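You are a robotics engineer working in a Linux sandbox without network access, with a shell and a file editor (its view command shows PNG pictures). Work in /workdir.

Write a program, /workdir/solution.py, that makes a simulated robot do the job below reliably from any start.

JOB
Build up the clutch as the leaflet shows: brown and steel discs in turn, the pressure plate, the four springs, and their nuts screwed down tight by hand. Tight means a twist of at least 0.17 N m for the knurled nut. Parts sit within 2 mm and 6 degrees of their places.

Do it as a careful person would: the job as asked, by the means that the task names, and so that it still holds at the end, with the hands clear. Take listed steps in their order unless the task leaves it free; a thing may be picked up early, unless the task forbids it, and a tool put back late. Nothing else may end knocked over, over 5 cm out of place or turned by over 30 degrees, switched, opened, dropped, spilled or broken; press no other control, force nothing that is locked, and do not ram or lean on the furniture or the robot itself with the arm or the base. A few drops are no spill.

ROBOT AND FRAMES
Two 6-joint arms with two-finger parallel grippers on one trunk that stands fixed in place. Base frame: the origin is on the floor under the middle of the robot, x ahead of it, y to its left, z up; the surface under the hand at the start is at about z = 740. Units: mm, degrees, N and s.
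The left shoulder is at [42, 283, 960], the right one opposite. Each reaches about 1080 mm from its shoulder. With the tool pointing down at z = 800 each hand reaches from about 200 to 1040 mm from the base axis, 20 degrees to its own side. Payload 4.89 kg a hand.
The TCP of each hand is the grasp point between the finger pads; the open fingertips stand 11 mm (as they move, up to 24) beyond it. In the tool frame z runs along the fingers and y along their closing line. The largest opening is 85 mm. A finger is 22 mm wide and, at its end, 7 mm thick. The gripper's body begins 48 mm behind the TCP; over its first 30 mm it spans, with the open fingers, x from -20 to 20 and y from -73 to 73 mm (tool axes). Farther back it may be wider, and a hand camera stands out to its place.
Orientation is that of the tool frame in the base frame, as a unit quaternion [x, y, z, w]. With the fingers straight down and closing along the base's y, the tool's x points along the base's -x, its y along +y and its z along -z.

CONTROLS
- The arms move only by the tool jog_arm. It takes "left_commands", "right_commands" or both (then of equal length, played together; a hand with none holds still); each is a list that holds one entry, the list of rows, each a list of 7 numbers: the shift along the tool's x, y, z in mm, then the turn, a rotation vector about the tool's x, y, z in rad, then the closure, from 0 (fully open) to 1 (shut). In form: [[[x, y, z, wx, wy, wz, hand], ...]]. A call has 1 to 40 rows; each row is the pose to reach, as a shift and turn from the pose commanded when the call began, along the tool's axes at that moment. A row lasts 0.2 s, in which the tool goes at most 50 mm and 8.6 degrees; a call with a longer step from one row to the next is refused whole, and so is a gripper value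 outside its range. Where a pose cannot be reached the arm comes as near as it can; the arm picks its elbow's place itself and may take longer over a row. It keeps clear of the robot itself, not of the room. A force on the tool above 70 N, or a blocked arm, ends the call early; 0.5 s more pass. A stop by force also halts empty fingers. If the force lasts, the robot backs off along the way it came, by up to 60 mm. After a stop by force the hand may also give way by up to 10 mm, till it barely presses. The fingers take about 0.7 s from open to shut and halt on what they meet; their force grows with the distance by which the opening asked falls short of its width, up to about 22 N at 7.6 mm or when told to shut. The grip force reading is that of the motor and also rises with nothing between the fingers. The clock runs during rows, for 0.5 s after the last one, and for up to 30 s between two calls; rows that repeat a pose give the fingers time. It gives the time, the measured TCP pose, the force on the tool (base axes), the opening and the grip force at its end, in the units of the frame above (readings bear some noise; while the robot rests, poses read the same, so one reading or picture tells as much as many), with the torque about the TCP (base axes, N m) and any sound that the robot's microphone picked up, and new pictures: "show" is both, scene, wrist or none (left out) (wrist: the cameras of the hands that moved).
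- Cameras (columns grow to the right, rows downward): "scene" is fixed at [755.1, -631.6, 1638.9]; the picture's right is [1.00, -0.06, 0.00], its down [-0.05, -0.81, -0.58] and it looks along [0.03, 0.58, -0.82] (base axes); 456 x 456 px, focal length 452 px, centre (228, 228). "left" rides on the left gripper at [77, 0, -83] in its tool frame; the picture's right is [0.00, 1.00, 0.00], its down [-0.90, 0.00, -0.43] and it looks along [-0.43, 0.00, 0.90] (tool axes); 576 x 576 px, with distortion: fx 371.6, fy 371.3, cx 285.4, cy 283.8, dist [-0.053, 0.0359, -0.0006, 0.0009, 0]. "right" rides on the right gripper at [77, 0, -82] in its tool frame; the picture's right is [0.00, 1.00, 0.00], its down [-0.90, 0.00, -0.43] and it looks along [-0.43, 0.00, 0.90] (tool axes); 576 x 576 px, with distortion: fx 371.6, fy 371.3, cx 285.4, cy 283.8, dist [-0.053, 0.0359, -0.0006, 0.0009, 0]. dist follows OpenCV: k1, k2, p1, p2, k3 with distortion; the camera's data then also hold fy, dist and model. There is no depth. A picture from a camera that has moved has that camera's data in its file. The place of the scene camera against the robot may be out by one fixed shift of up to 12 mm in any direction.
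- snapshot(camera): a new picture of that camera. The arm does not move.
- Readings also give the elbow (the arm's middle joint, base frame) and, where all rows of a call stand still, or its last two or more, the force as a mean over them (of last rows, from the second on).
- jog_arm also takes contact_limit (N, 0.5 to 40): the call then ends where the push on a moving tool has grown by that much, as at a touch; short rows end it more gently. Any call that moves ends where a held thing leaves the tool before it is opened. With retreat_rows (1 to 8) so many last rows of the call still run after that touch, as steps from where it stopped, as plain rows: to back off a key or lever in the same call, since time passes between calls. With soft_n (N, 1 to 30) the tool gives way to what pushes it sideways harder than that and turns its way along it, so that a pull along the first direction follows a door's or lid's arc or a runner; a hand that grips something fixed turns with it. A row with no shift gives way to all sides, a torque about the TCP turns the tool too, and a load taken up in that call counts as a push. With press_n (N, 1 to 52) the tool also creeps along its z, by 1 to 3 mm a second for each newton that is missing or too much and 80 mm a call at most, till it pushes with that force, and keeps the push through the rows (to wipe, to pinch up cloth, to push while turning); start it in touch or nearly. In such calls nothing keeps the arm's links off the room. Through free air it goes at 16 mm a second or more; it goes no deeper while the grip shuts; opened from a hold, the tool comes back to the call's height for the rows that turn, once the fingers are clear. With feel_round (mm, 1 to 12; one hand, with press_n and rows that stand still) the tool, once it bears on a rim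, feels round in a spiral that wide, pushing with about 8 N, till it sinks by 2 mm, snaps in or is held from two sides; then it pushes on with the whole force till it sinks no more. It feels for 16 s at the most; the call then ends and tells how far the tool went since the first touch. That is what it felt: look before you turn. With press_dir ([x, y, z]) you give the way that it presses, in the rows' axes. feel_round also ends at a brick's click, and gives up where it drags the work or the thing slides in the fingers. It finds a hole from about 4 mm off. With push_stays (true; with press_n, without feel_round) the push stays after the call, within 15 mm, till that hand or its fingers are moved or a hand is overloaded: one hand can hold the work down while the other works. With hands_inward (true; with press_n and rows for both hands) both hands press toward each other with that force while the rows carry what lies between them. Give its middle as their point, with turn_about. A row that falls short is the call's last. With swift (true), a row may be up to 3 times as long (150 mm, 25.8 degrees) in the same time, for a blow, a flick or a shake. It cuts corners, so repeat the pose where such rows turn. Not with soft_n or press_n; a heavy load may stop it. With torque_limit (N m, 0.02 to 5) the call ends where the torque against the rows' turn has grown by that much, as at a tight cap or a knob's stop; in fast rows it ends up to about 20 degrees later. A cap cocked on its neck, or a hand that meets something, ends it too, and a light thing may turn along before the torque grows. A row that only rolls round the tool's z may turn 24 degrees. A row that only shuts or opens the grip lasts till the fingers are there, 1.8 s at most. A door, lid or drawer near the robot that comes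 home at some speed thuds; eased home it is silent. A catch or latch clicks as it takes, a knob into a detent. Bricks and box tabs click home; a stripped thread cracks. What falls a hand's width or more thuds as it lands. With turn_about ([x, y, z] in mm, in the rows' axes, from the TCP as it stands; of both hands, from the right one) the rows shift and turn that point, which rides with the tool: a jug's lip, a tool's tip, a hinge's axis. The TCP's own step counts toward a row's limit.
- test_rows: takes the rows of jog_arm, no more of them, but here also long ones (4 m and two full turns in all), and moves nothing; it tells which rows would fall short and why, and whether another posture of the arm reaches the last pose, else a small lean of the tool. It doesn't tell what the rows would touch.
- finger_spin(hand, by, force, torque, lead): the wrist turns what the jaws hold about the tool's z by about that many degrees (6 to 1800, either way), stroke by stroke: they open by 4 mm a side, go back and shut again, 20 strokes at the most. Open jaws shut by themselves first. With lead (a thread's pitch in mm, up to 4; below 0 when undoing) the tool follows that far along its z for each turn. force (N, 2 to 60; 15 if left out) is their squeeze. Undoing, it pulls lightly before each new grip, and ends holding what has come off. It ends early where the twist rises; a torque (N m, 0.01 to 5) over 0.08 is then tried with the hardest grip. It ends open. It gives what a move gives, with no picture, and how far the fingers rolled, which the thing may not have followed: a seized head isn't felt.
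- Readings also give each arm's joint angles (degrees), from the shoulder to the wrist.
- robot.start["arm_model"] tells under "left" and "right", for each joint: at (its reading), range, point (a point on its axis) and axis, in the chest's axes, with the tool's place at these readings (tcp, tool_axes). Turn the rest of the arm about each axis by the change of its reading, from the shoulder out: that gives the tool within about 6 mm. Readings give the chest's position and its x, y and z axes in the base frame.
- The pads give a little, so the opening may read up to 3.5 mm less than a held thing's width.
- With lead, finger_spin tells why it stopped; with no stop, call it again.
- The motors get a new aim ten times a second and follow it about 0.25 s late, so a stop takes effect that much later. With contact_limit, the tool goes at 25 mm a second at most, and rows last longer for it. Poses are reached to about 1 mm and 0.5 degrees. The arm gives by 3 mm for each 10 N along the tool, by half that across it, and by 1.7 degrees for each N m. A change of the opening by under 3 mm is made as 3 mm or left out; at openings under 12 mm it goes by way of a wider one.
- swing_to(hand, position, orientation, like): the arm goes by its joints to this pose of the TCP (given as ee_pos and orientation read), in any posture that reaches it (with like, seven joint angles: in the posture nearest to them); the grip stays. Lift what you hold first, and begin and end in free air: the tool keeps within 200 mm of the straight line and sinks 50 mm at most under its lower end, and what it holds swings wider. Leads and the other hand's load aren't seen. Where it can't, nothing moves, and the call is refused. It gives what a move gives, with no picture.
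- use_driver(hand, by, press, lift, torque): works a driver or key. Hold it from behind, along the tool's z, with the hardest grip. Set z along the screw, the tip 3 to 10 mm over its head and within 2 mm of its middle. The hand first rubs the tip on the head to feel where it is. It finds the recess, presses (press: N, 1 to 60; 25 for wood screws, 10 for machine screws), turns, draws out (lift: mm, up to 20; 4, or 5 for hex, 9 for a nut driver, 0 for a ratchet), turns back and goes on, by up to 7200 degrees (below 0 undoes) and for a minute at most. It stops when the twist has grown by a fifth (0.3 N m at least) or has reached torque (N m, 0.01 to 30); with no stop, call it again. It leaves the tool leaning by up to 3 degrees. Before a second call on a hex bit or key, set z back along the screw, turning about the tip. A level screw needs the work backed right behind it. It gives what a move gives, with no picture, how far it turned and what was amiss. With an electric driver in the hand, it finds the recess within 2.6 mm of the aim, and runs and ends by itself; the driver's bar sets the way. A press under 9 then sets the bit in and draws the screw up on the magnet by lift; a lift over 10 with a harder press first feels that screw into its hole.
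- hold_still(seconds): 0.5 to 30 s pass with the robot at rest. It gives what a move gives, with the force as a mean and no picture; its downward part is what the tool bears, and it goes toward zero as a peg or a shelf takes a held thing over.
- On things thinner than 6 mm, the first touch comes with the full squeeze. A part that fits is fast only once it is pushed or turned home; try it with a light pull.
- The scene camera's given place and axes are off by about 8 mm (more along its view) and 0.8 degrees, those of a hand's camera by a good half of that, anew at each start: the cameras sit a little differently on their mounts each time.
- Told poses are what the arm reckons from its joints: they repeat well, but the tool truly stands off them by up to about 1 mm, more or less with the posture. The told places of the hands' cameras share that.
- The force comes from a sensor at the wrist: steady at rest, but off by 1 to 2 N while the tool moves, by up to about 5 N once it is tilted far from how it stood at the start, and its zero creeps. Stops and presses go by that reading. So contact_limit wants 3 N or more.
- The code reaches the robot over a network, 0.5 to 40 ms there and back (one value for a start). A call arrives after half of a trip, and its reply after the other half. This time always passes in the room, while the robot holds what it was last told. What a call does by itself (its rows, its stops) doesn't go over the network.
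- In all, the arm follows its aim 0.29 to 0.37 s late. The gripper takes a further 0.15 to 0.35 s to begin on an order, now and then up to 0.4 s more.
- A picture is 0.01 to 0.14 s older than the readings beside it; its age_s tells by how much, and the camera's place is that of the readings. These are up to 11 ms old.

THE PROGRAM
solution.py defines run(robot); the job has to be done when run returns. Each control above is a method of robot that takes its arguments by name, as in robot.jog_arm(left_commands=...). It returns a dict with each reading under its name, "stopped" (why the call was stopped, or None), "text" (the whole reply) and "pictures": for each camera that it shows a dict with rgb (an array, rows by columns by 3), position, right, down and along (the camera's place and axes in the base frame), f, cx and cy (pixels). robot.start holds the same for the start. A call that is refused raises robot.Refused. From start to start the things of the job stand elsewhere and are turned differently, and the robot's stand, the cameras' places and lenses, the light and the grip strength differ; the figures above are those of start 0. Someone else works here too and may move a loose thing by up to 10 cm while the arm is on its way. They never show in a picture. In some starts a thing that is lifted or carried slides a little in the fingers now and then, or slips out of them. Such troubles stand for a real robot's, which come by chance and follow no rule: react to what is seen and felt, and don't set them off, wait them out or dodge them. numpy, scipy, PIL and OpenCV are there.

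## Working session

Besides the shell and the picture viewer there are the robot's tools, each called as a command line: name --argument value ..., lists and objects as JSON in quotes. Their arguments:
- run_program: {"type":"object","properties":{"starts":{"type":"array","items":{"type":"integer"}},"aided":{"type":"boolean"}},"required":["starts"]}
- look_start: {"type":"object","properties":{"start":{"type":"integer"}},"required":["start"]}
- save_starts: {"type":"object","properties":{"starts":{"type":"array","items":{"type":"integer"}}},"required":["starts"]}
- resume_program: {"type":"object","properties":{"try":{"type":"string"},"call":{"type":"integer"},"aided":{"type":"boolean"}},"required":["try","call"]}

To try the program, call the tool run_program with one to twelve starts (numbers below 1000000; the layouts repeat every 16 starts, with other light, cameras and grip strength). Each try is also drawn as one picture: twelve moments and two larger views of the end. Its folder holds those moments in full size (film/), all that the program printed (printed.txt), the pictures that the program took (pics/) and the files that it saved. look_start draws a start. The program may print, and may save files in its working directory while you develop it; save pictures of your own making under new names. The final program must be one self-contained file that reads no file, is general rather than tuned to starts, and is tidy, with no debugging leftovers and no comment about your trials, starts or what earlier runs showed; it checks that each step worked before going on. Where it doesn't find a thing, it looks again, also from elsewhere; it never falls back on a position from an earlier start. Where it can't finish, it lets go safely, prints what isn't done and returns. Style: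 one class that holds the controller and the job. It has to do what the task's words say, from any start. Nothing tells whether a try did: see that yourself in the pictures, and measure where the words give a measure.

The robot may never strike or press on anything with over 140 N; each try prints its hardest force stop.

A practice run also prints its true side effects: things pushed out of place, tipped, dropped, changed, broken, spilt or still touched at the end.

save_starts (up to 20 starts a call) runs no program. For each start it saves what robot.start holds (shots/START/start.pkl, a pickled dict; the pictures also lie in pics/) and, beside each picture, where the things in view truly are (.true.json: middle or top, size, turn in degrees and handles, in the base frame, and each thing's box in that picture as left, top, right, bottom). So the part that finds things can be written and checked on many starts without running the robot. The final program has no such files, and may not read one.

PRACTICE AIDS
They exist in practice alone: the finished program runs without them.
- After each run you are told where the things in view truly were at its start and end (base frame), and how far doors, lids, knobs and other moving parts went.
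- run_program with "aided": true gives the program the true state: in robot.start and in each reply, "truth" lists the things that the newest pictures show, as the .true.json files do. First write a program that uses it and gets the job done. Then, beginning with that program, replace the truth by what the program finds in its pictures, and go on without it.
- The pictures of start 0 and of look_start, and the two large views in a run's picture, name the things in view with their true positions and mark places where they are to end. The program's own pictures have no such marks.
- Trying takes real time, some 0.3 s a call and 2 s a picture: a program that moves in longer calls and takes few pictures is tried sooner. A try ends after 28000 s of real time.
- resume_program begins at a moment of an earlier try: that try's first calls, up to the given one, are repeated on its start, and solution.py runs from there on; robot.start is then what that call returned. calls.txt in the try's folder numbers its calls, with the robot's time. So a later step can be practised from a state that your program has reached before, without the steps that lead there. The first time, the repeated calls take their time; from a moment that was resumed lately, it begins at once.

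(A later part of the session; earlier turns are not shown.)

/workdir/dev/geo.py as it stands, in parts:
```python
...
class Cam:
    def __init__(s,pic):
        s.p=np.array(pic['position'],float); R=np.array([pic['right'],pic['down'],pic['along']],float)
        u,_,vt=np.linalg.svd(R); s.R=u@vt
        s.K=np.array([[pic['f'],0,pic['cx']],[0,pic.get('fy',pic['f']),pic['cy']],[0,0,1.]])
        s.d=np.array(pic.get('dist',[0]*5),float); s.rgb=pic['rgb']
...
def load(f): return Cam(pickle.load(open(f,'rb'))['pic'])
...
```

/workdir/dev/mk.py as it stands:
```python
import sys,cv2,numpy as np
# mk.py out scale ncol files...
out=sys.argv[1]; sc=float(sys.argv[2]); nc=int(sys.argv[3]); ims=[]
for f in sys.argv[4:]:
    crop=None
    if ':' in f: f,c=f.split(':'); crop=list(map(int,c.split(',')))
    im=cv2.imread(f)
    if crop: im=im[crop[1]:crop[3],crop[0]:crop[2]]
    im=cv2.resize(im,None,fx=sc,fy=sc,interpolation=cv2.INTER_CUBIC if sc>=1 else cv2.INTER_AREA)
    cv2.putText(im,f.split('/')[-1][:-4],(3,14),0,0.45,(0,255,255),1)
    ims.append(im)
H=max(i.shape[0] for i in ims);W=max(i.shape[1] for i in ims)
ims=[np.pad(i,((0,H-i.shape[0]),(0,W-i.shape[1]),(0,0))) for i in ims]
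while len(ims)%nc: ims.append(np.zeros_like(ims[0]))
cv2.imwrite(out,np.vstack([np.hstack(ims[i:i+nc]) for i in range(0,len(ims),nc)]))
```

View /workdir/view/b.png

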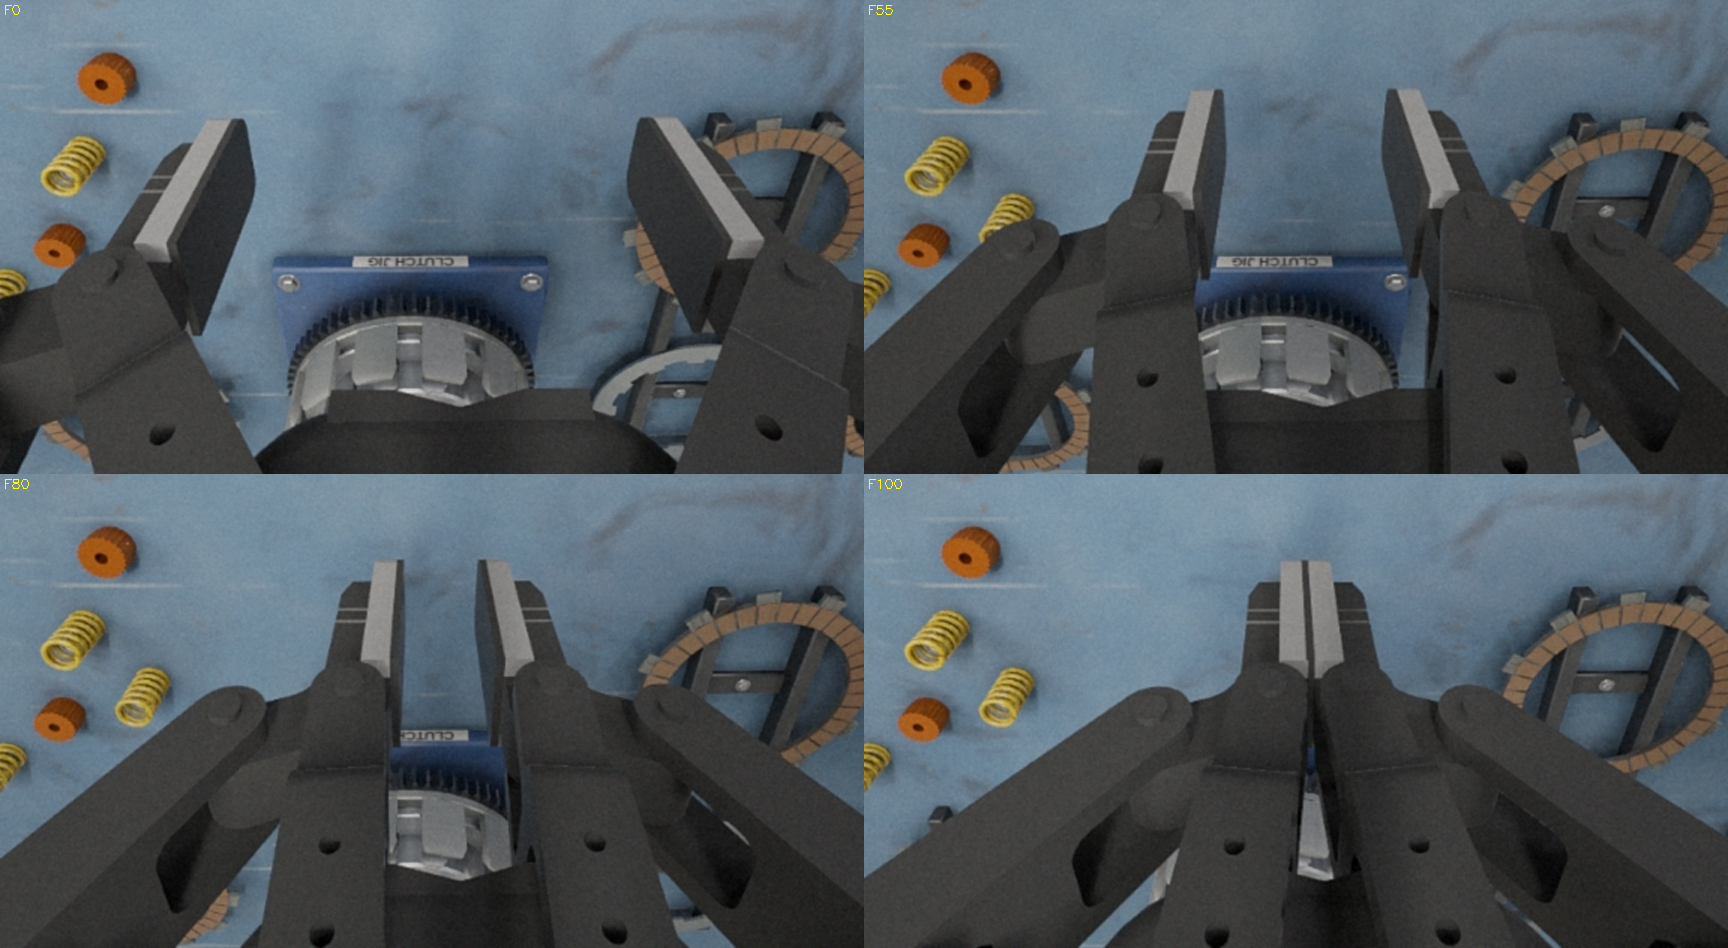

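View /workdir/view/a.png

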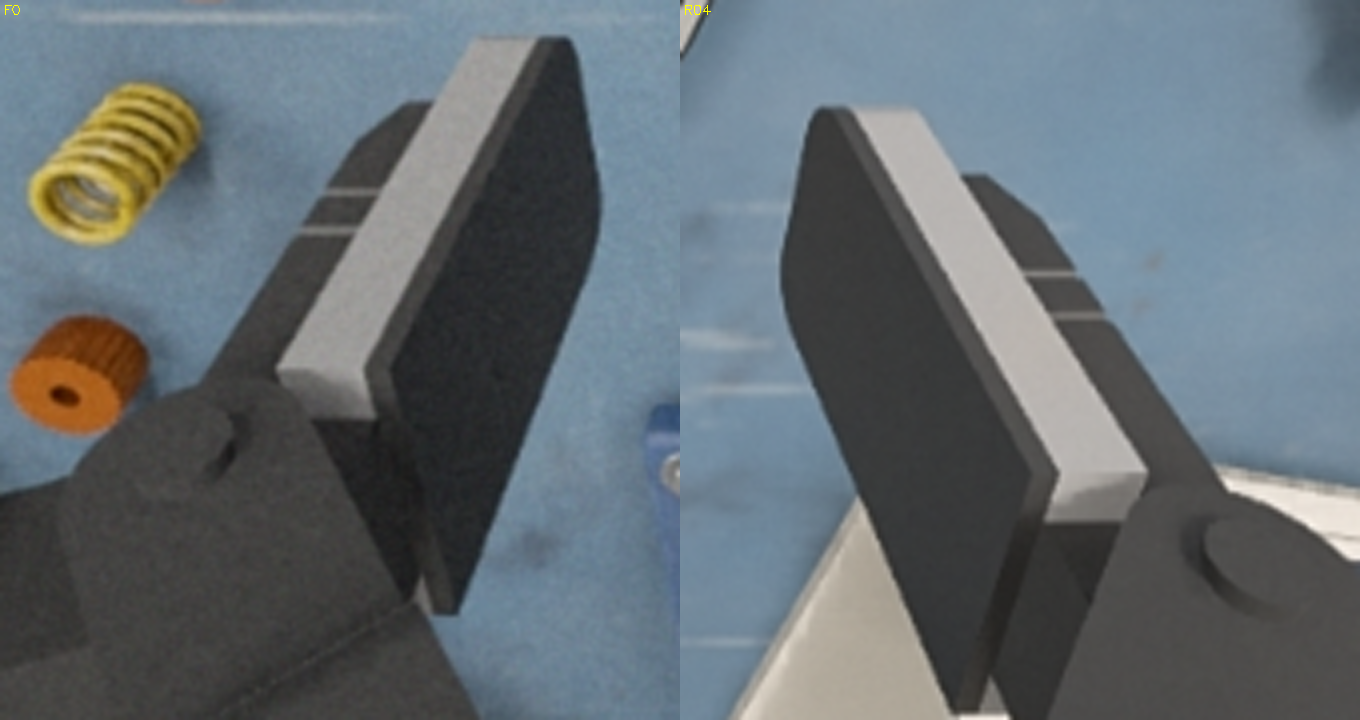

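```bash
cd /workdir/runs/004_start1; python3 ../../dev/mk.py /workdir/view/b.png 3.5 1 L05.png:90,30,490,420
```

```text
(no output)
```

View /workdir/view/b.png

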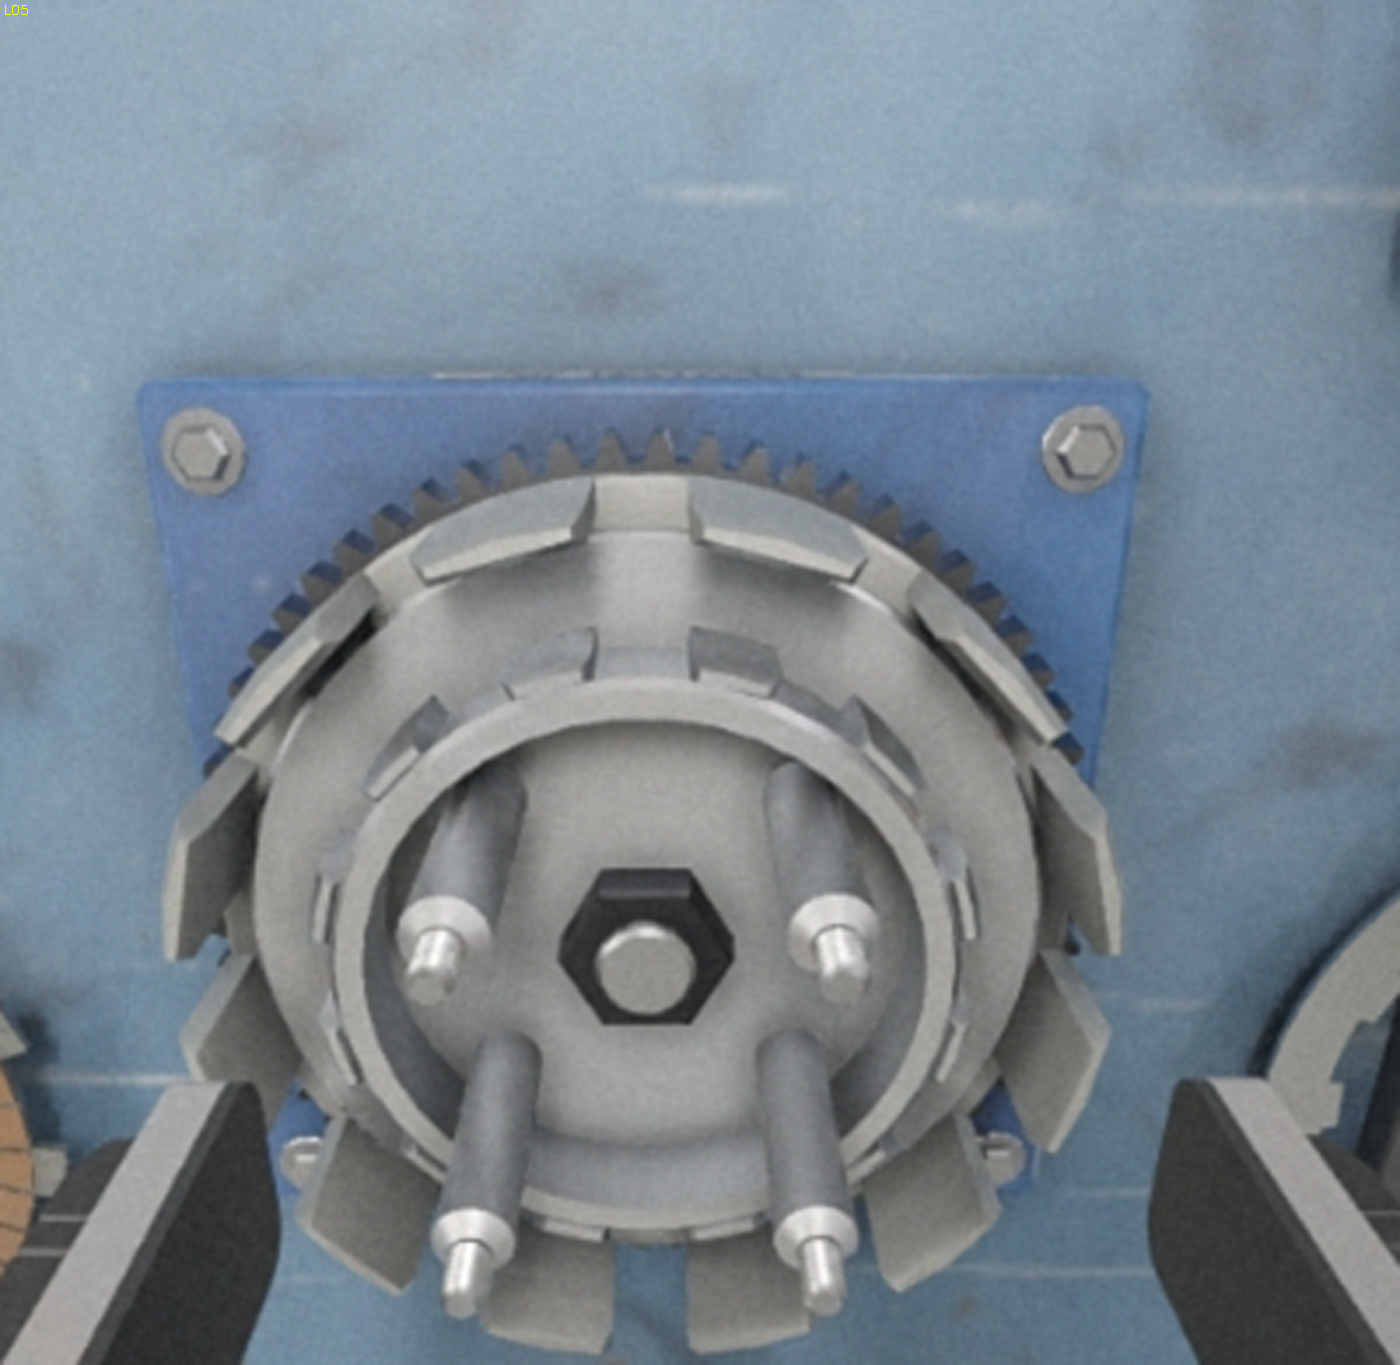

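```bash
cd /workdir/dev; cat > vis0.py <<'E'
import numpy as np, cv2, pickle
from types import SimpleNamespace as NS
from scipy.spatial.transform import Rotation as Rot
from scipy.ndimage import gaussian_filter1d
def frame(R=None,p=(0,0,0)):
    T=np.eye(4); T[:3,3]=p
    if R is not None: T[:3,:3]=R
    return T
def nudge(T,d): return T@frame(Rot.from_rotvec(d[3:6]).as_matrix(),d[:3])
def apply(T,P): return P@T[:3,:3].T+T[:3,3]
inv=np.linalg.inv
def Rz(d): return Rot.from_euler('z',d,degrees=True).as_matrix()
def camframe(pic):
    u,_,vt=np.linalg.svd(np.array([pic['right'],pic['down'],pic['along']]).T)
    return frame(u@vt,pic['position'])
def mkview(pic):
    return NS(rgb=pic['rgb'],img=pic['rgb'].astype(np.float32),told=camframe(pic),f=np.array([pic['f'],pic.get('fy',pic['f'])]),c=np.array([pic['cx'],pic['cy']]),dist=np.array(pic.get('dist',[0]*5),float))
def loadview(f):
    d=pickle.load(open(f,'rb')); v=mkview(d['pic']); v.tool=frame(d['pose'][1],d['pose'][0]); v.open=d['open']; v.truth=d['truth']; return v
def proj(v,Pc):
    z=np.maximum(Pc[...,2],1.); x=Pc[...,0]/z; y=Pc[...,1]/z; r=np.minimum(x*x+y*y,1.5); k1,k2,p1,p2,k3=v.dist
    g=1+r*(k1+r*(k2+r*k3))
    return np.stack([x*g+2*p1*x*y+p2*(r+2*x*x),y*g+p1*(r+2*y*y)+2*p2*x*y],-1)*v.f+v.c
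def search(v,uv,n,w,reach,floor=2.5):
    s=np.arange(-reach-2,reach+2.01,.5); t=n[:,::-1]*[1,-1]
    prof=0
    for k in(-1,0,1):
        q=(uv[:,None]+k*t[:,None]+s[None,:,None]*n[:,None]).astype(np.float32)
        prof=prof+cv2.remap(v.img,q[...,0],q[...,1],cv2.INTER_LINEAR,borderMode=cv2.BORDER_REPLICATE)/3
    g=gaussian_filter1d(prof,1.5,axis=1,order=1,mode='nearest')*2
    sc=np.where(np.abs(w).sum(1)[:,None]>0,np.einsum('nsc,nc->ns',g,w),np.sqrt((g*g).mean(2)))
    m=sc[:,1:-1]; pk=(m>=sc[:,:-2])&(m>sc[:,2:])&(m>floor)&(np.abs(s[1:-1])<=reach)
    val=np.where(pk,np.sqrt(np.maximum(m,0))*np.exp(-(s[1:-1]/reach)**2),0)
    j=val.argmax(1)+1; i=np.arange(len(j)); a,b,c=sc[i,j-1],sc[i,j],sc[i,j+1]
    off=s[j]+.25*(a-c)/np.minimum(a-2*b+c,-1e-6)
    return off,np.where(val.max(1)>0,b,0)
def arc(r,z,n,c=(0,0),a0=0,a1=360):
    a=np.radians(a0+(np.arange(n)+.5)/n*(a1-a0))
    return np.c_[c[0]+r*np.cos(a),c[1]+r*np.sin(a),np.full(n,z)],np.c_[-np.sin(a),np.cos(a),np.zeros(n)]
def seg(a,b,n,m=.15):
    a=np.array(a,float);b=np.array(b,float); t=np.linspace(m,1-m,n)[:,None] if n>1 else np.array([[.5]])
    return a+(b-a)*t,np.tile((b-a)/np.linalg.norm(b-a),(n,1))
def rep(e,k,a0=0):
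    Rs=[Rz(a0+360*i/k) for i in range(k)]
    return np.vstack([e[0]@R.T for R in Rs]),np.vstack([e[1]@R.T for R in Rs])
def tipz(o): return 11+np.sqrt(57.05**2-(o/2-5)**2)-43
def gmask(v,mount):
    m=np.zeros(v.img.shape[:2],np.uint8); h=v.open/2; tz=tipz(v.open); C=inv(mount)
    def box(xs,ys,zs): return [(x,y,z) for x in xs for y in ys for z in zs]
    for s in(-1,1):
        for P in (box((-12,12),(s*(h-1),s*(h+9)),(tz+1,tz-40)),box((-9,9),(s*h,s*(h+16)),(tz-9,tz-40)),
                  box((-15,15),(s*(h+3),s*(h+22)),(tz-36,))+box((-20,20),(s*4,s*22),(-60,)),
                  box((-15,15),(s*(h+3),s*(h+36)),(tz-44,))+box((-15,15),(s*20,s*75),(-65,))):
            cv2.fillConvexPoly(m,cv2.convexHull(np.round(proj(v,apply(C,np.array(P,float)))).astype(np.int32)),1)
    m[518:]=1
    return m
E
cat > ba1.py <<'E'
from vis0 import *
import sys
S=dict(fl_r=67.,fl_z=46.,hi_r=45.,h_z=61.,ho_r=48.5,fo_r=73.5,f_z=68.,fi_r=70.5,f_wt=10.,hex_a=12.,hex_z=52.,sh_r=7.5,sh_z=55.,post=35.5,cone_r=6.,cone_z=92.,
 w_c=76.,w_r=7.5,w_z=11.,slot=7.5,fb_r=69.,st_r=3.,st_z=95.,tip_z=104.,sp_r=53.,sp_w=6.,sp_z=58.,rim_r=74.,rim_z=34.,pl=86.,pl_z=10.,p_r=6.)
def solid(P):
    x,y,z=P[...,0],P[...,1],P[...,2]; r=np.hypot(x,y); a=np.arctan2(y,x)
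    b=(a%(np.pi/6))-np.pi/12; u=r*np.cos(b); t=np.abs(r*np.sin(b))
    s=(r<66.5)&(z<45.5)&(r>49)|(r<74)&(z<33)|(r>45.3)&(r<49)&(z<60.5)|(u>69)&(u<73.5)&(t<12)&(z<67.5)|(r>49)&(u<53)&(t<6.5)&(z<58)|(r<79)&(z<22)&(z>14)
    d=np.hypot(np.abs(x)-25.1,np.abs(y)-25.1)
    return s|(d<6.3)&(z<91)|(d<3.2)&(z<105)|(r<7.5)&(z<54.5)
def model(S,eye):
    E={}
    E['flange']=arc(S['fl_r'],S['fl_z'],72)
    E['hubin']=arc(S['hi_r'],S['h_z'],72)
    E['hubout']=rep(arc(S['ho_r'],S['h_z'],2,a0=-6,a1=6),12)
    E['ftopo']=rep(seg((S['fo_r'],-9,S['f_z']),(S['fo_r'],9,S['f_z']),4),12,15)
    E['ftopi']=rep(seg((S['fi_r'],-9,S['f_z']),(S['fi_r'],9,S['f_z']),4),12,15)
    for s in(-1,1):
        E['fside%d'%s]=rep(seg((S['fb_r'],s*S['slot'],50),(S['fb_r'],s*S['slot'],62),3),12,0)
    E['hex']=rep(seg((S['hex_a'],-7,S['hex_z']),(S['hex_a'],7,S['hex_z']),4),6,0)
    E['shaft']=arc(S['sh_r'],S['sh_z'],20)
    q=S['post']/2**.5
    E['cone']=rep(arc(S['cone_r'],S['cone_z'],16,(q,q)),4)
    E['washer']=rep(arc(S['w_r'],S['w_z'],16,(S['w_c'],S['w_c'])),4)
    E['plate']=rep(seg((S['pl'],-80,S['pl_z']),(S['pl'],80,S['pl_z']),20),4)
    Ps=[];Ts=[];Qs=[]
    for sx in(-1,1):
        for sy in(-1,1):
            c=np.array([sx*q,sy*q,0]); d=(eye-c)*[1,1,0]; L=np.linalg.norm(d); d/=L; n=np.array([-d[1],d[0],0])
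            for s in(-1,1):
                r=S['p_r']; k=min(r/L,.9); o=c+r*(k*d+s*np.sqrt(1-k*k)*n)
                p,t=seg(o+[0,0,65],o+[0,0,90],5); Ps.append(p);Ts.append(t)
    E['postside']=(np.vstack(Ps),np.vstack(Ts))
    return np.vstack([e[0] for e in E.values()]),np.vstack([e[1] for e in E.values()]),np.concatenate([[k]*len(e[0]) for k,e in E.items()])
if __name__=='__main__':
  V=[loadview(f'../runs/004_start1/L{i:02d}.pkl') for i in range(15)]
  M0=inv(V[0].tool)@V[0].told
  print(M0.round(4))
  for v in V: v.tool=v.told@inv(M0)
  # init from hand-picked hex centroid
  from scipy.optimize import least_squares
  obs=[]
  for v in V:
    uv=proj(v,apply(inv(v.told),np.array([880,47,792.])))
    g=v.img.mean(2); m=(g<0.4*np.median(g)).astype(np.uint8); yy,xx=np.mgrid[:576,:576]; m[np.hypot(xx-uv[0],yy-uv[1])>48]=0
    n,l,st,ce=cv2.connectedComponentsWithStats(m); k=1+st[1:,4].argmax(); obs.append(st[k,:2]+st[k,2:4]/2-.5)
  def f0(x): return np.r_[np.concatenate([proj(v,apply(inv(v.tool@nudge(M0,x)),x[6:9]))-o for v,o in zip(V,obs)]),x[:3]/4,x[3:6]/.008]
  r=least_squares(f0,np.r_[np.zeros(6),880,47,790],loss='soft_l1'); print(r.x.round(3),np.round(r.fun[:30],1))
  keys=[k for k in S if k not in('st_r','st_z','tip_z','sp_r','sp_w','sp_z','rim_r','rim_z','f_wt','f_z')]
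  x=np.r_[r.x[:6],r.x[6],r.x[7],r.x[8]-50,0,0,0,0,[S[k] for k in keys]]
  def unpack(x):
    s=dict(S); s.update(zip(keys,x[13:])); return nudge(M0,x),frame(Rot.from_rotvec(x[9:12]).as_matrix(),x[6:9]),s
  def pr(x,v,tang=False):
    M,B,s=unpack(x); C=inv(v.tool@M)@B; eye=inv(C)[:3,3]; P,T,nm=model(s,eye); uv=proj(v,apply(C,P)); uv=(uv-v.c)*(1+x[12])+v.c
    if not tang: return uv
    t=(proj(v,apply(C,P+.5*T))-v.c)*(1+x[12])+v.c-uv; L=np.linalg.norm(t,axis=1); n=t[:,::-1]*[-1,1]/L[:,None]
    d=eye-P; d/=np.linalg.norm(d,axis=1)[:,None]
    vis=~solid(P[:,None]+d[:,None]*np.arange(2,110,1.)[None,:,None]).any(1)
    vis|=(nm=='postside')
    ij=np.clip(np.round(uv).astype(int),0,575); vis&=(uv>4).all(1)&(uv<571).all(1)&(gmask(v,M)[ij[:,1],ij[:,0]]==0)&(L>.25)
    return uv,n,vis,nm
  x0=x.copy(); sig=np.r_[[5]*3,[.01]*3,[20]*3,[.002,.002,.1],1e-6,[2]*len(keys)]
  for it,reach in enumerate((6,5,4,3,3,2.5,2,2,2,2,2)):
    if it==7 and len(sys.argv)>1: sig[12]=.01
    O=[]
    for v in V:
        uv,n,vis,nm=pr(x,v,True); off,st=search(v,uv,n,np.zeros((len(uv),3)),reach); ok=vis&(st>0)
        O.append((v,ok,n[ok],(uv+n*off[:,None])[ok],nm[ok],st[ok],nm[vis]))
    def res(x): return np.concatenate([((pr(x,v)[ok]-t)*n).sum(1) for v,ok,n,t,*_ in O])
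    r0=res(x); J=np.stack([(res(x+np.eye(len(x))[i]*1e-4)-r0)/1e-4 for i in range(len(x))],1); dx=np.zeros(len(x))
    for k in range(8):
        e=r0+J@dx; w=1/(1+(e/(reach/5))**2)
        dx=-np.linalg.solve(J.T@(J*w[:,None])+np.diag(1/sig**2),J.T@(w*r0)+(x-x0)/sig**2)
    x=x+dx; print(it,len(e),np.median(abs(e)).round(3),x[:3].round(2),np.degrees(x[3:6]).round(2),x[6:9].round(2),np.degrees(x[9:12]).round(2),x[12].round(4))
  print({k:round(float(a),2) for k,a in zip(keys,x[13:])})
  nm=np.concatenate([o[4] for o in O]); al=np.concatenate([o[6] for o in O]); st=np.concatenate([o[5] for o in O])
  for k in np.unique(nm): print(k,(al==k).sum(),(nm==k).sum(),np.median(abs(e[nm==k])).round(2),(abs(e[nm==k])<.6).mean().round(2),np.median(st[nm==k]).round(1))
  i=0
  for o in O: print(np.median(abs(e[i:i+len(o[2])])).round(2),end=' '); i+=len(o[2])
  M,B,s=unpack(x); pickle.dump((M0,M,B,s),open('ba1.pkl','wb')); print(M.round(4))
  ims=[]
  for v in (V[1],V[10]):
    uv,n,vis,nm=pr(x,v,True); im=cv2.resize(v.rgb[:,:,::-1],None,fx=2.4,fy=2.4,interpolation=cv2.INTER_CUBIC)
    for p in uv[vis]: cv2.circle(im,tuple(np.round(((p+.5)*2.4-.5)*8).astype(int)),10,(0,0,255),-1,cv2.LINE_AA,3)
    ims.append(im[200:1100,200:1150])
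  cv2.imwrite('../view/a.png',np.hstack(ims))
E
time python3 ba1.py f
```

```text
[[ 4.00000e-04 -9.03300e-01 -4.29000e-01  7.70000e+01]
 [ 1.00000e+00  5.00000e-04 -1.00000e-04  1.03480e+00]
 [ 3.00000e-04 -4.29000e-01  9.03300e-01 -8.26022e+01]
 [ 0.00000e+00  0.00000e+00  0.00000e+00  1.00000e+00]]
[-3.06000e-01  5.36600e+00 -1.14310e+01 -7.00000e-03 -7.00000e-03
  1.00000e-03  8.84473e+02  5.09200e+01  7.87982e+02] [ -4.3   0.6   5.8  -3.3  -0.5   0.1   0.7   3.    5.   -0.7   0.6   0.
  -5.1  -3.3  -3.5   3.7   1.1   7.   -6.5 -12.3   0.    0.9  -3.8  -3.4
   7.6  -2.2  -1.2   1.    6.7   0.7]
0 7020 1.777 [ -1.99   6.5  -10.46] [-0.14  0.08 -0.24] [883.79  51.06 739.83] [0.11 0.08 0.39] 0.0
1 6604 1.522 [-3.08  6.49 -9.29] [-0.11  0.39 -0.4 ] [883.27  51.1  740.6 ] [0.18 0.18 0.58] 0.0
2 5967 1.298 [-3.49  6.35 -7.71] [-0.11  0.5  -0.4 ] [882.85  51.05 741.17] [0.17 0.21 0.6 ] 0.0
3 5590 1.086 [-3.5   6.26 -6.58] [-0.11  0.51 -0.33] [882.59  50.97 741.43] [0.15 0.18 0.52] 0.0
4 5526 1.049 [-3.46  6.22 -5.67] [-0.13  0.51 -0.31] [882.37  50.86 741.73] [0.1  0.15 0.45] 0.0
5 5215 0.939 [-3.41  6.03 -5.18] [-0.2   0.49 -0.25] [882.27  50.75 741.91] [0.03 0.09 0.35] -0.0
6 5378 0.811 [-3.59  5.84 -5.12] [-0.27  0.53 -0.17] [882.25  50.68 741.95] [0.02 0.05 0.22] -0.0
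7 5437 0.788 [-3.71  5.58 -4.43] [-0.36  0.57 -0.08] [882.22  50.59 742.1 ] [-0.02  0.02  0.13] -0.0048
8 5473 0.751 [-3.91  5.24 -3.45] [-0.48  0.63  0.05] [882.11  50.53 742.36] [-0.05  0.01  0.06] -0.0095
9 5504 0.707 [-3.99  4.96 -2.83] [-0.56  0.65  0.18] [882.02  50.49 742.5 ] [-0.05  0.01 -0.06] -0.0127
10 5495 0.684 [-4.04  4.83 -2.74] [-0.58  0.68  0.2 ] [881.96  50.53 742.5 ] [-0.04  0.02 -0.07] -0.0136
{'fl_r': 65.53, 'fl_z': 44.32, 'hi_r': 43.79, 'h_z': 62.1, 'ho_r': 48.12, 'fo_r': 69.7, 'fi_r': 67.65, 'hex_a': 11.79, 'hex_z': 54.36, 'sh_r': 7.95, 'sh_z': 56.44, 'post': 34.89, 'cone_r': 5.95, 'cone_z': 91.96, 'w_c': 74.17, 'w_r': 6.82, 'w_z': 11.06, 'slot': 6.09, 'fb_r': 66.43, 'pl': 83.09, 'pl_z': 10.16, 'p_r': 6.05}
cone 781 561 0.56 0.52 16.8
flange 843 651 0.64 0.47 15.6
fside-1 403 255 1.02 0.32 9.9
fside1 403 257 0.97 0.33 11.3
ftopi 683 497 0.9 0.35 7.5
ftopo 687 534 0.65 0.47 15.1
hex 330 253 0.69 0.42 23.0
hubin 884 629 0.47 0.55 22.6
hubout 306 241 0.62 0.49 16.1
plate 613 498 0.69 0.44 5.8
postside 572 389 0.65 0.47 7.4
shaft 280 180 0.55 0.52 27.9
washer 641 550 0.66 0.47 11.5
0.24 1.02 1.02 0.96 1.01 0.31 0.91 0.9 0.97 0.93 0.37 0.98 0.89 0.25 1.0 [[ 2.30000e-03 -8.98900e-01 -4.38100e-01  7.38129e+01]
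 [ 9.99900e-01 -3.10000e-03  1.17000e-02 -3.00110e+00]
 [-1.19000e-02 -4.38100e-01  8.98800e-01 -8.71493e+01]
 [ 0.00000e+00  0.00000e+00  0.00000e+00  1.00000e+00]]
real	0m18.618s
user	0m18.601s
sys	0m0.400s
```

View /workdir/view/a.png

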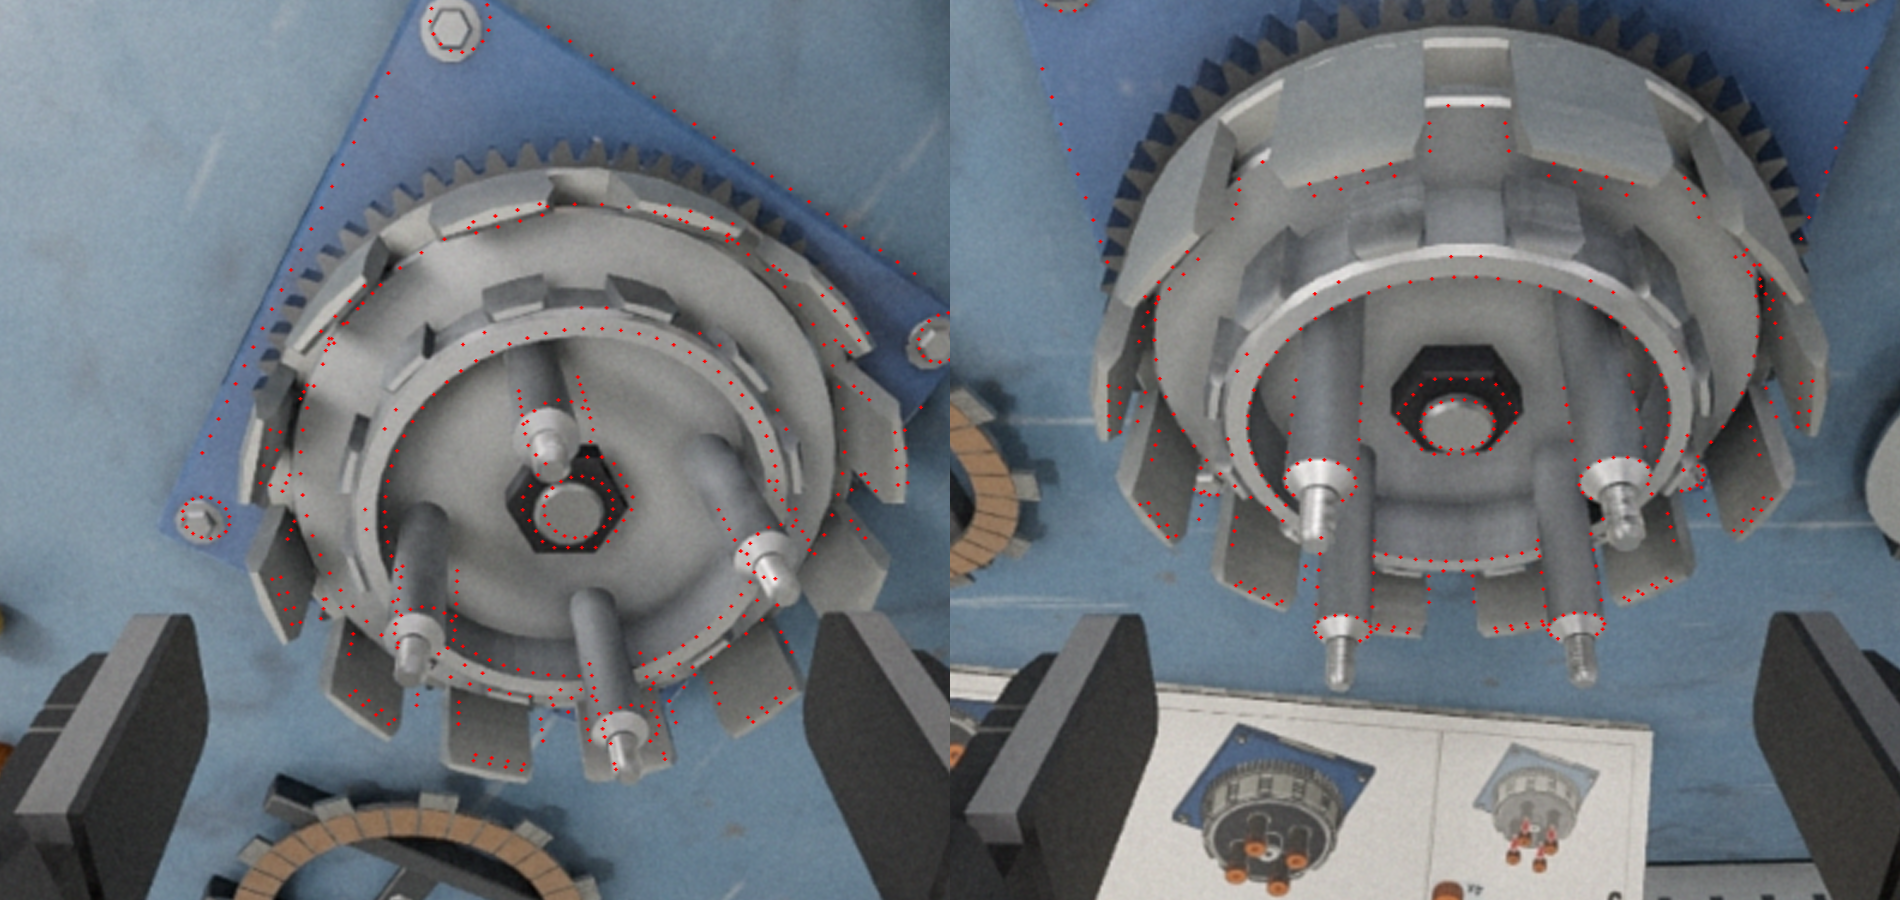

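```bash
cd /workdir/dev; python3 - <<'E'
import re
s=open('ba1.py').read()
a=s.index("    g=v.img.mean(2); m="); b=s.index("  def f0")
s=s[:a]+"""    g=cv2.GaussianBlur(v.img.mean(2),(0,0),1); best=None
    d=np.linalg.norm(v.told[:3,3]-[880,47,795]); k=v.f[0]/d
    C=inv(v.told); c0=np.array([880,47,796.])
    ring=proj(v,apply(C,c0+arc(10,0,24)[0]-[0,0,2]))-uv; inner=proj(v,apply(C,c0+np.vstack([arc(6,0,16)[0],arc(3,0,8)[0]])))-uv; outer=proj(v,apply(C,c0+arc(19,-6,24)[0]))-uv
    G=np.stack(np.meshgrid(np.arange(-30,31),np.arange(-30,31)),-1).reshape(-1,2)+uv
    def sm(o): q=(G[:,None]+o[None]).astype(np.float32); return cv2.remap(g,q[...,0],q[...,1],1).mean(1)
    sc=sm(inner)+.5*sm(outer)-1.5*sm(ring); obs.append(G[sc.argmax()])
"""+s[b:]
s=s.replace("r.x[8]-50","r.x[8]-55").replace("fl_r=67.,fl_z=46.,hi_r=45.,h_z=61.,ho_r=48.5,fo_r=73.5,f_z=68.,fi_r=70.5","fl_r=66.5,fl_z=45.,hi_r=44.5,h_z=61.,ho_r=48.5,fo_r=73.,f_z=68.,fi_r=70.").replace("hex_a=12.","hex_a=13.5").replace("w_c=76.","w_c=75.").replace("pl=86.","pl=85.").replace("post=35.5","post=35.")
open('ba1.py','w').write(s)
E
time python3 ba1.py
```

```text
[[ 4.00000e-04 -9.03300e-01 -4.29000e-01  7.70000e+01]
 [ 1.00000e+00  5.00000e-04 -1.00000e-04  1.03480e+00]
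 [ 3.00000e-04 -4.29000e-01  9.03300e-01 -8.26022e+01]
 [ 0.00000e+00  0.00000e+00  0.00000e+00  1.00000e+00]]
[-3.28700e+00  4.84900e+00 -1.10000e+00  0.00000e+00  7.00000e-03
 -2.00000e-03  8.78435e+02  5.02290e+01  7.96115e+02] [  0.2  -0.3   0.5   0.   -0.1  -0.    0.6   0.1   0.3   0.6  -0.1  -0.6
   0.2   0.6  -0.6   1.   -0.   -0.1  -0.5  -0.1   0.5  -0.5  -4.4   0.7
 -11.5  -7.4   1.   -0.6   0.9   0.6]
0 7365 1.003 [-4.52  4.79 -2.94] [ 0.1   0.73 -0.24] [879.16  50.26 740.1 ] [-0.09 -0.08  0.28] -0.0
1 6752 0.54 [-4.79  3.57 -4.26] [-0.15  0.79 -0.19] [879.51  50.23 739.98] [-0.07 -0.12  0.3 ] -0.0
2 6865 0.4 [-4.89  2.73 -5.08] [-0.41  0.81 -0.12] [879.49  50.14 740.95] [-0.1  -0.03  0.27] -0.0
3 6743 0.353 [-4.85  2.43 -5.21] [-0.5   0.79 -0.06] [879.41  50.09 741.3 ] [-0.12  0.04  0.21] -0.0
4 6758 0.349 [-4.87  2.33 -5.21] [-0.53  0.79 -0.05] [879.4   50.07 741.37] [-0.14  0.05  0.22] -0.0
5 6678 0.334 [-4.87  2.31 -5.25] [-0.53  0.79 -0.05] [879.41  50.07 741.35] [-0.14  0.05  0.22] -0.0
6 6596 0.316 [-4.87  2.37 -5.22] [-0.52  0.79 -0.06] [879.39  50.08 741.36] [-0.13  0.06  0.22] -0.0
7 6627 0.314 [-4.88  2.41 -5.19] [-0.51  0.8  -0.06] [879.37  50.08 741.37] [-0.13  0.07  0.23] -0.0
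8 6630 0.316 [-4.86  2.43 -5.2 ] [-0.5   0.79 -0.06] [879.36  50.08 741.38] [-0.13  0.07  0.22] -0.0
9 6633 0.315 [-4.85  2.44 -5.22] [-0.5   0.79 -0.06] [879.36  50.08 741.38] [-0.13  0.07  0.22] -0.0
10 6632 0.315 [-4.85  2.44 -5.21] [-0.5   0.79 -0.06] [879.36  50.07 741.38] [-0.13  0.07  0.22] -0.0
{'fl_r': 68.14, 'fl_z': 39.54, 'hi_r': 43.68, 'h_z': 62.01, 'ho_r': 47.98, 'fo_r': 71.81, 'fi_r': 71.81, 'hex_a': 13.31, 'hex_z': 50.75, 'sh_r': 7.82, 'sh_z': 56.61, 'post': 34.89, 'cone_r': 5.95, 'cone_z': 91.93, 'w_c': 77.27, 'w_r': 7.65, 'w_z': 8.05, 'slot': 6.8, 'fb_r': 68.54, 'pl': 85.02, 'pl_z': 8.12, 'p_r': 5.99}
cone 781 761 0.24 0.85 23.1
flange 370 316 0.74 0.44 13.6
fside-1 390 372 0.2 0.88 14.4
fside1 401 388 0.2 0.87 14.5
ftopi 688 672 0.38 0.72 17.7
ftopo 688 672 0.37 0.72 17.7
hex 324 295 0.58 0.52 32.4
hubin 880 835 0.17 0.96 30.7
hubout 308 290 0.24 0.86 17.1
plate 641 620 0.34 0.67 7.6
postside 574 541 0.33 0.73 12.0
shaft 282 282 0.36 0.7 31.6
washer 657 588 0.66 0.46 9.1
0.25 0.27 0.28 0.54 0.29 0.27 0.38 0.42 0.31 0.26 0.35 0.37 0.34 0.25 0.32 [[ 7.20000e-03 -8.99500e-01 -4.36800e-01  7.70271e+01]
 [ 9.99900e-01  1.40000e-03  1.37000e-02 -3.81360e+00]
 [-1.17000e-02 -4.36900e-01  8.99400e-01 -8.83603e+01]
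 [ 0.00000e+00  0.00000e+00  0.00000e+00  1.00000e+00]]
real	0m20.885s
user	0m21.799s
sys	0m0.341s
```

```bash
cd /workdir/dev; cat > sec.py <<'E'
from vis0 import *
from ba1 import solid
M0,M,B,S=pickle.load(open('ba1.pkl','rb'))
V=[loadview(f'../runs/004_start1/L{i:02d}.pkl') for i in range(15)]
for v in V:
    v.tool=v.told@inv(M0); v.C=inv(v.tool@M)@B
    g=cv2.GaussianBlur(v.img,(0,0),.7); v.gx=cv2.Sobel(g,-1,1,0)/8; v.gy=cv2.Sobel(g,-1,0,1)/8; v.m=gmask(v,M)
def energy(fn,tang,angs):
    E=0;N=0
    for v in V:
        for a in angs:
            P=fn@Rz(a).T; uv=proj(v,apply(v.C,P)); t=proj(v,apply(v.C,P+Rz(a)@tang*.5))-uv; n=t[...,::-1]*[-1,1]; n/=np.linalg.norm(n,axis=-1,keepdims=True)
            q=uv.astype(np.float32); ok=(cv2.remap(1-v.m,q[...,0],q[...,1],0)>0)
            g=cv2.remap(v.gx,q[...,0],q[...,1],1)*n[...,:1]+cv2.remap(v.gy,q[...,0],q[...,1],1)*n[...,1:]
            E=E+np.minimum(np.sqrt((g*g).mean(-1)),15)*ok; N=N+ok
    return E/np.maximum(N,1)
r=np.arange(40,80,.125); z=np.arange(75,28,-.125); R,Z=np.meshgrid(r,z); P=np.stack([R,0*R,Z],-1)
out=[]
for a0 in(0,15):
    E=energy(P,np.array([0,1.,0]),a0+30*np.arange(12)); E=(E-np.percentile(E,20))/(E.max()-np.percentile(E,20))
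    im=cv2.applyColorMap((np.clip(E,0,1)*255).astype(np.uint8),cv2.COLORMAP_INFERNO); im=cv2.resize(im,None,fx=2.5,fy=2.5)
    for x in range(40,80,5): cv2.line(im,((x-40)*20,0),((x-40)*20,2000),(90,90,90),1); cv2.putText(im,str(x),((x-40)*20,12),0,.5,(255,255,255))
    for y in range(30,75,5): cv2.line(im,(0,(75-y)*20),(2000,(75-y)*20),(90,90,90),1); cv2.putText(im,str(y),(0,(75-y)*20),0,.5,(255,255,255))
    out.append(im)
cv2.imwrite('../view/a.png',np.hstack(out))
E
python3 sec.py
```

```text
(no output)
```

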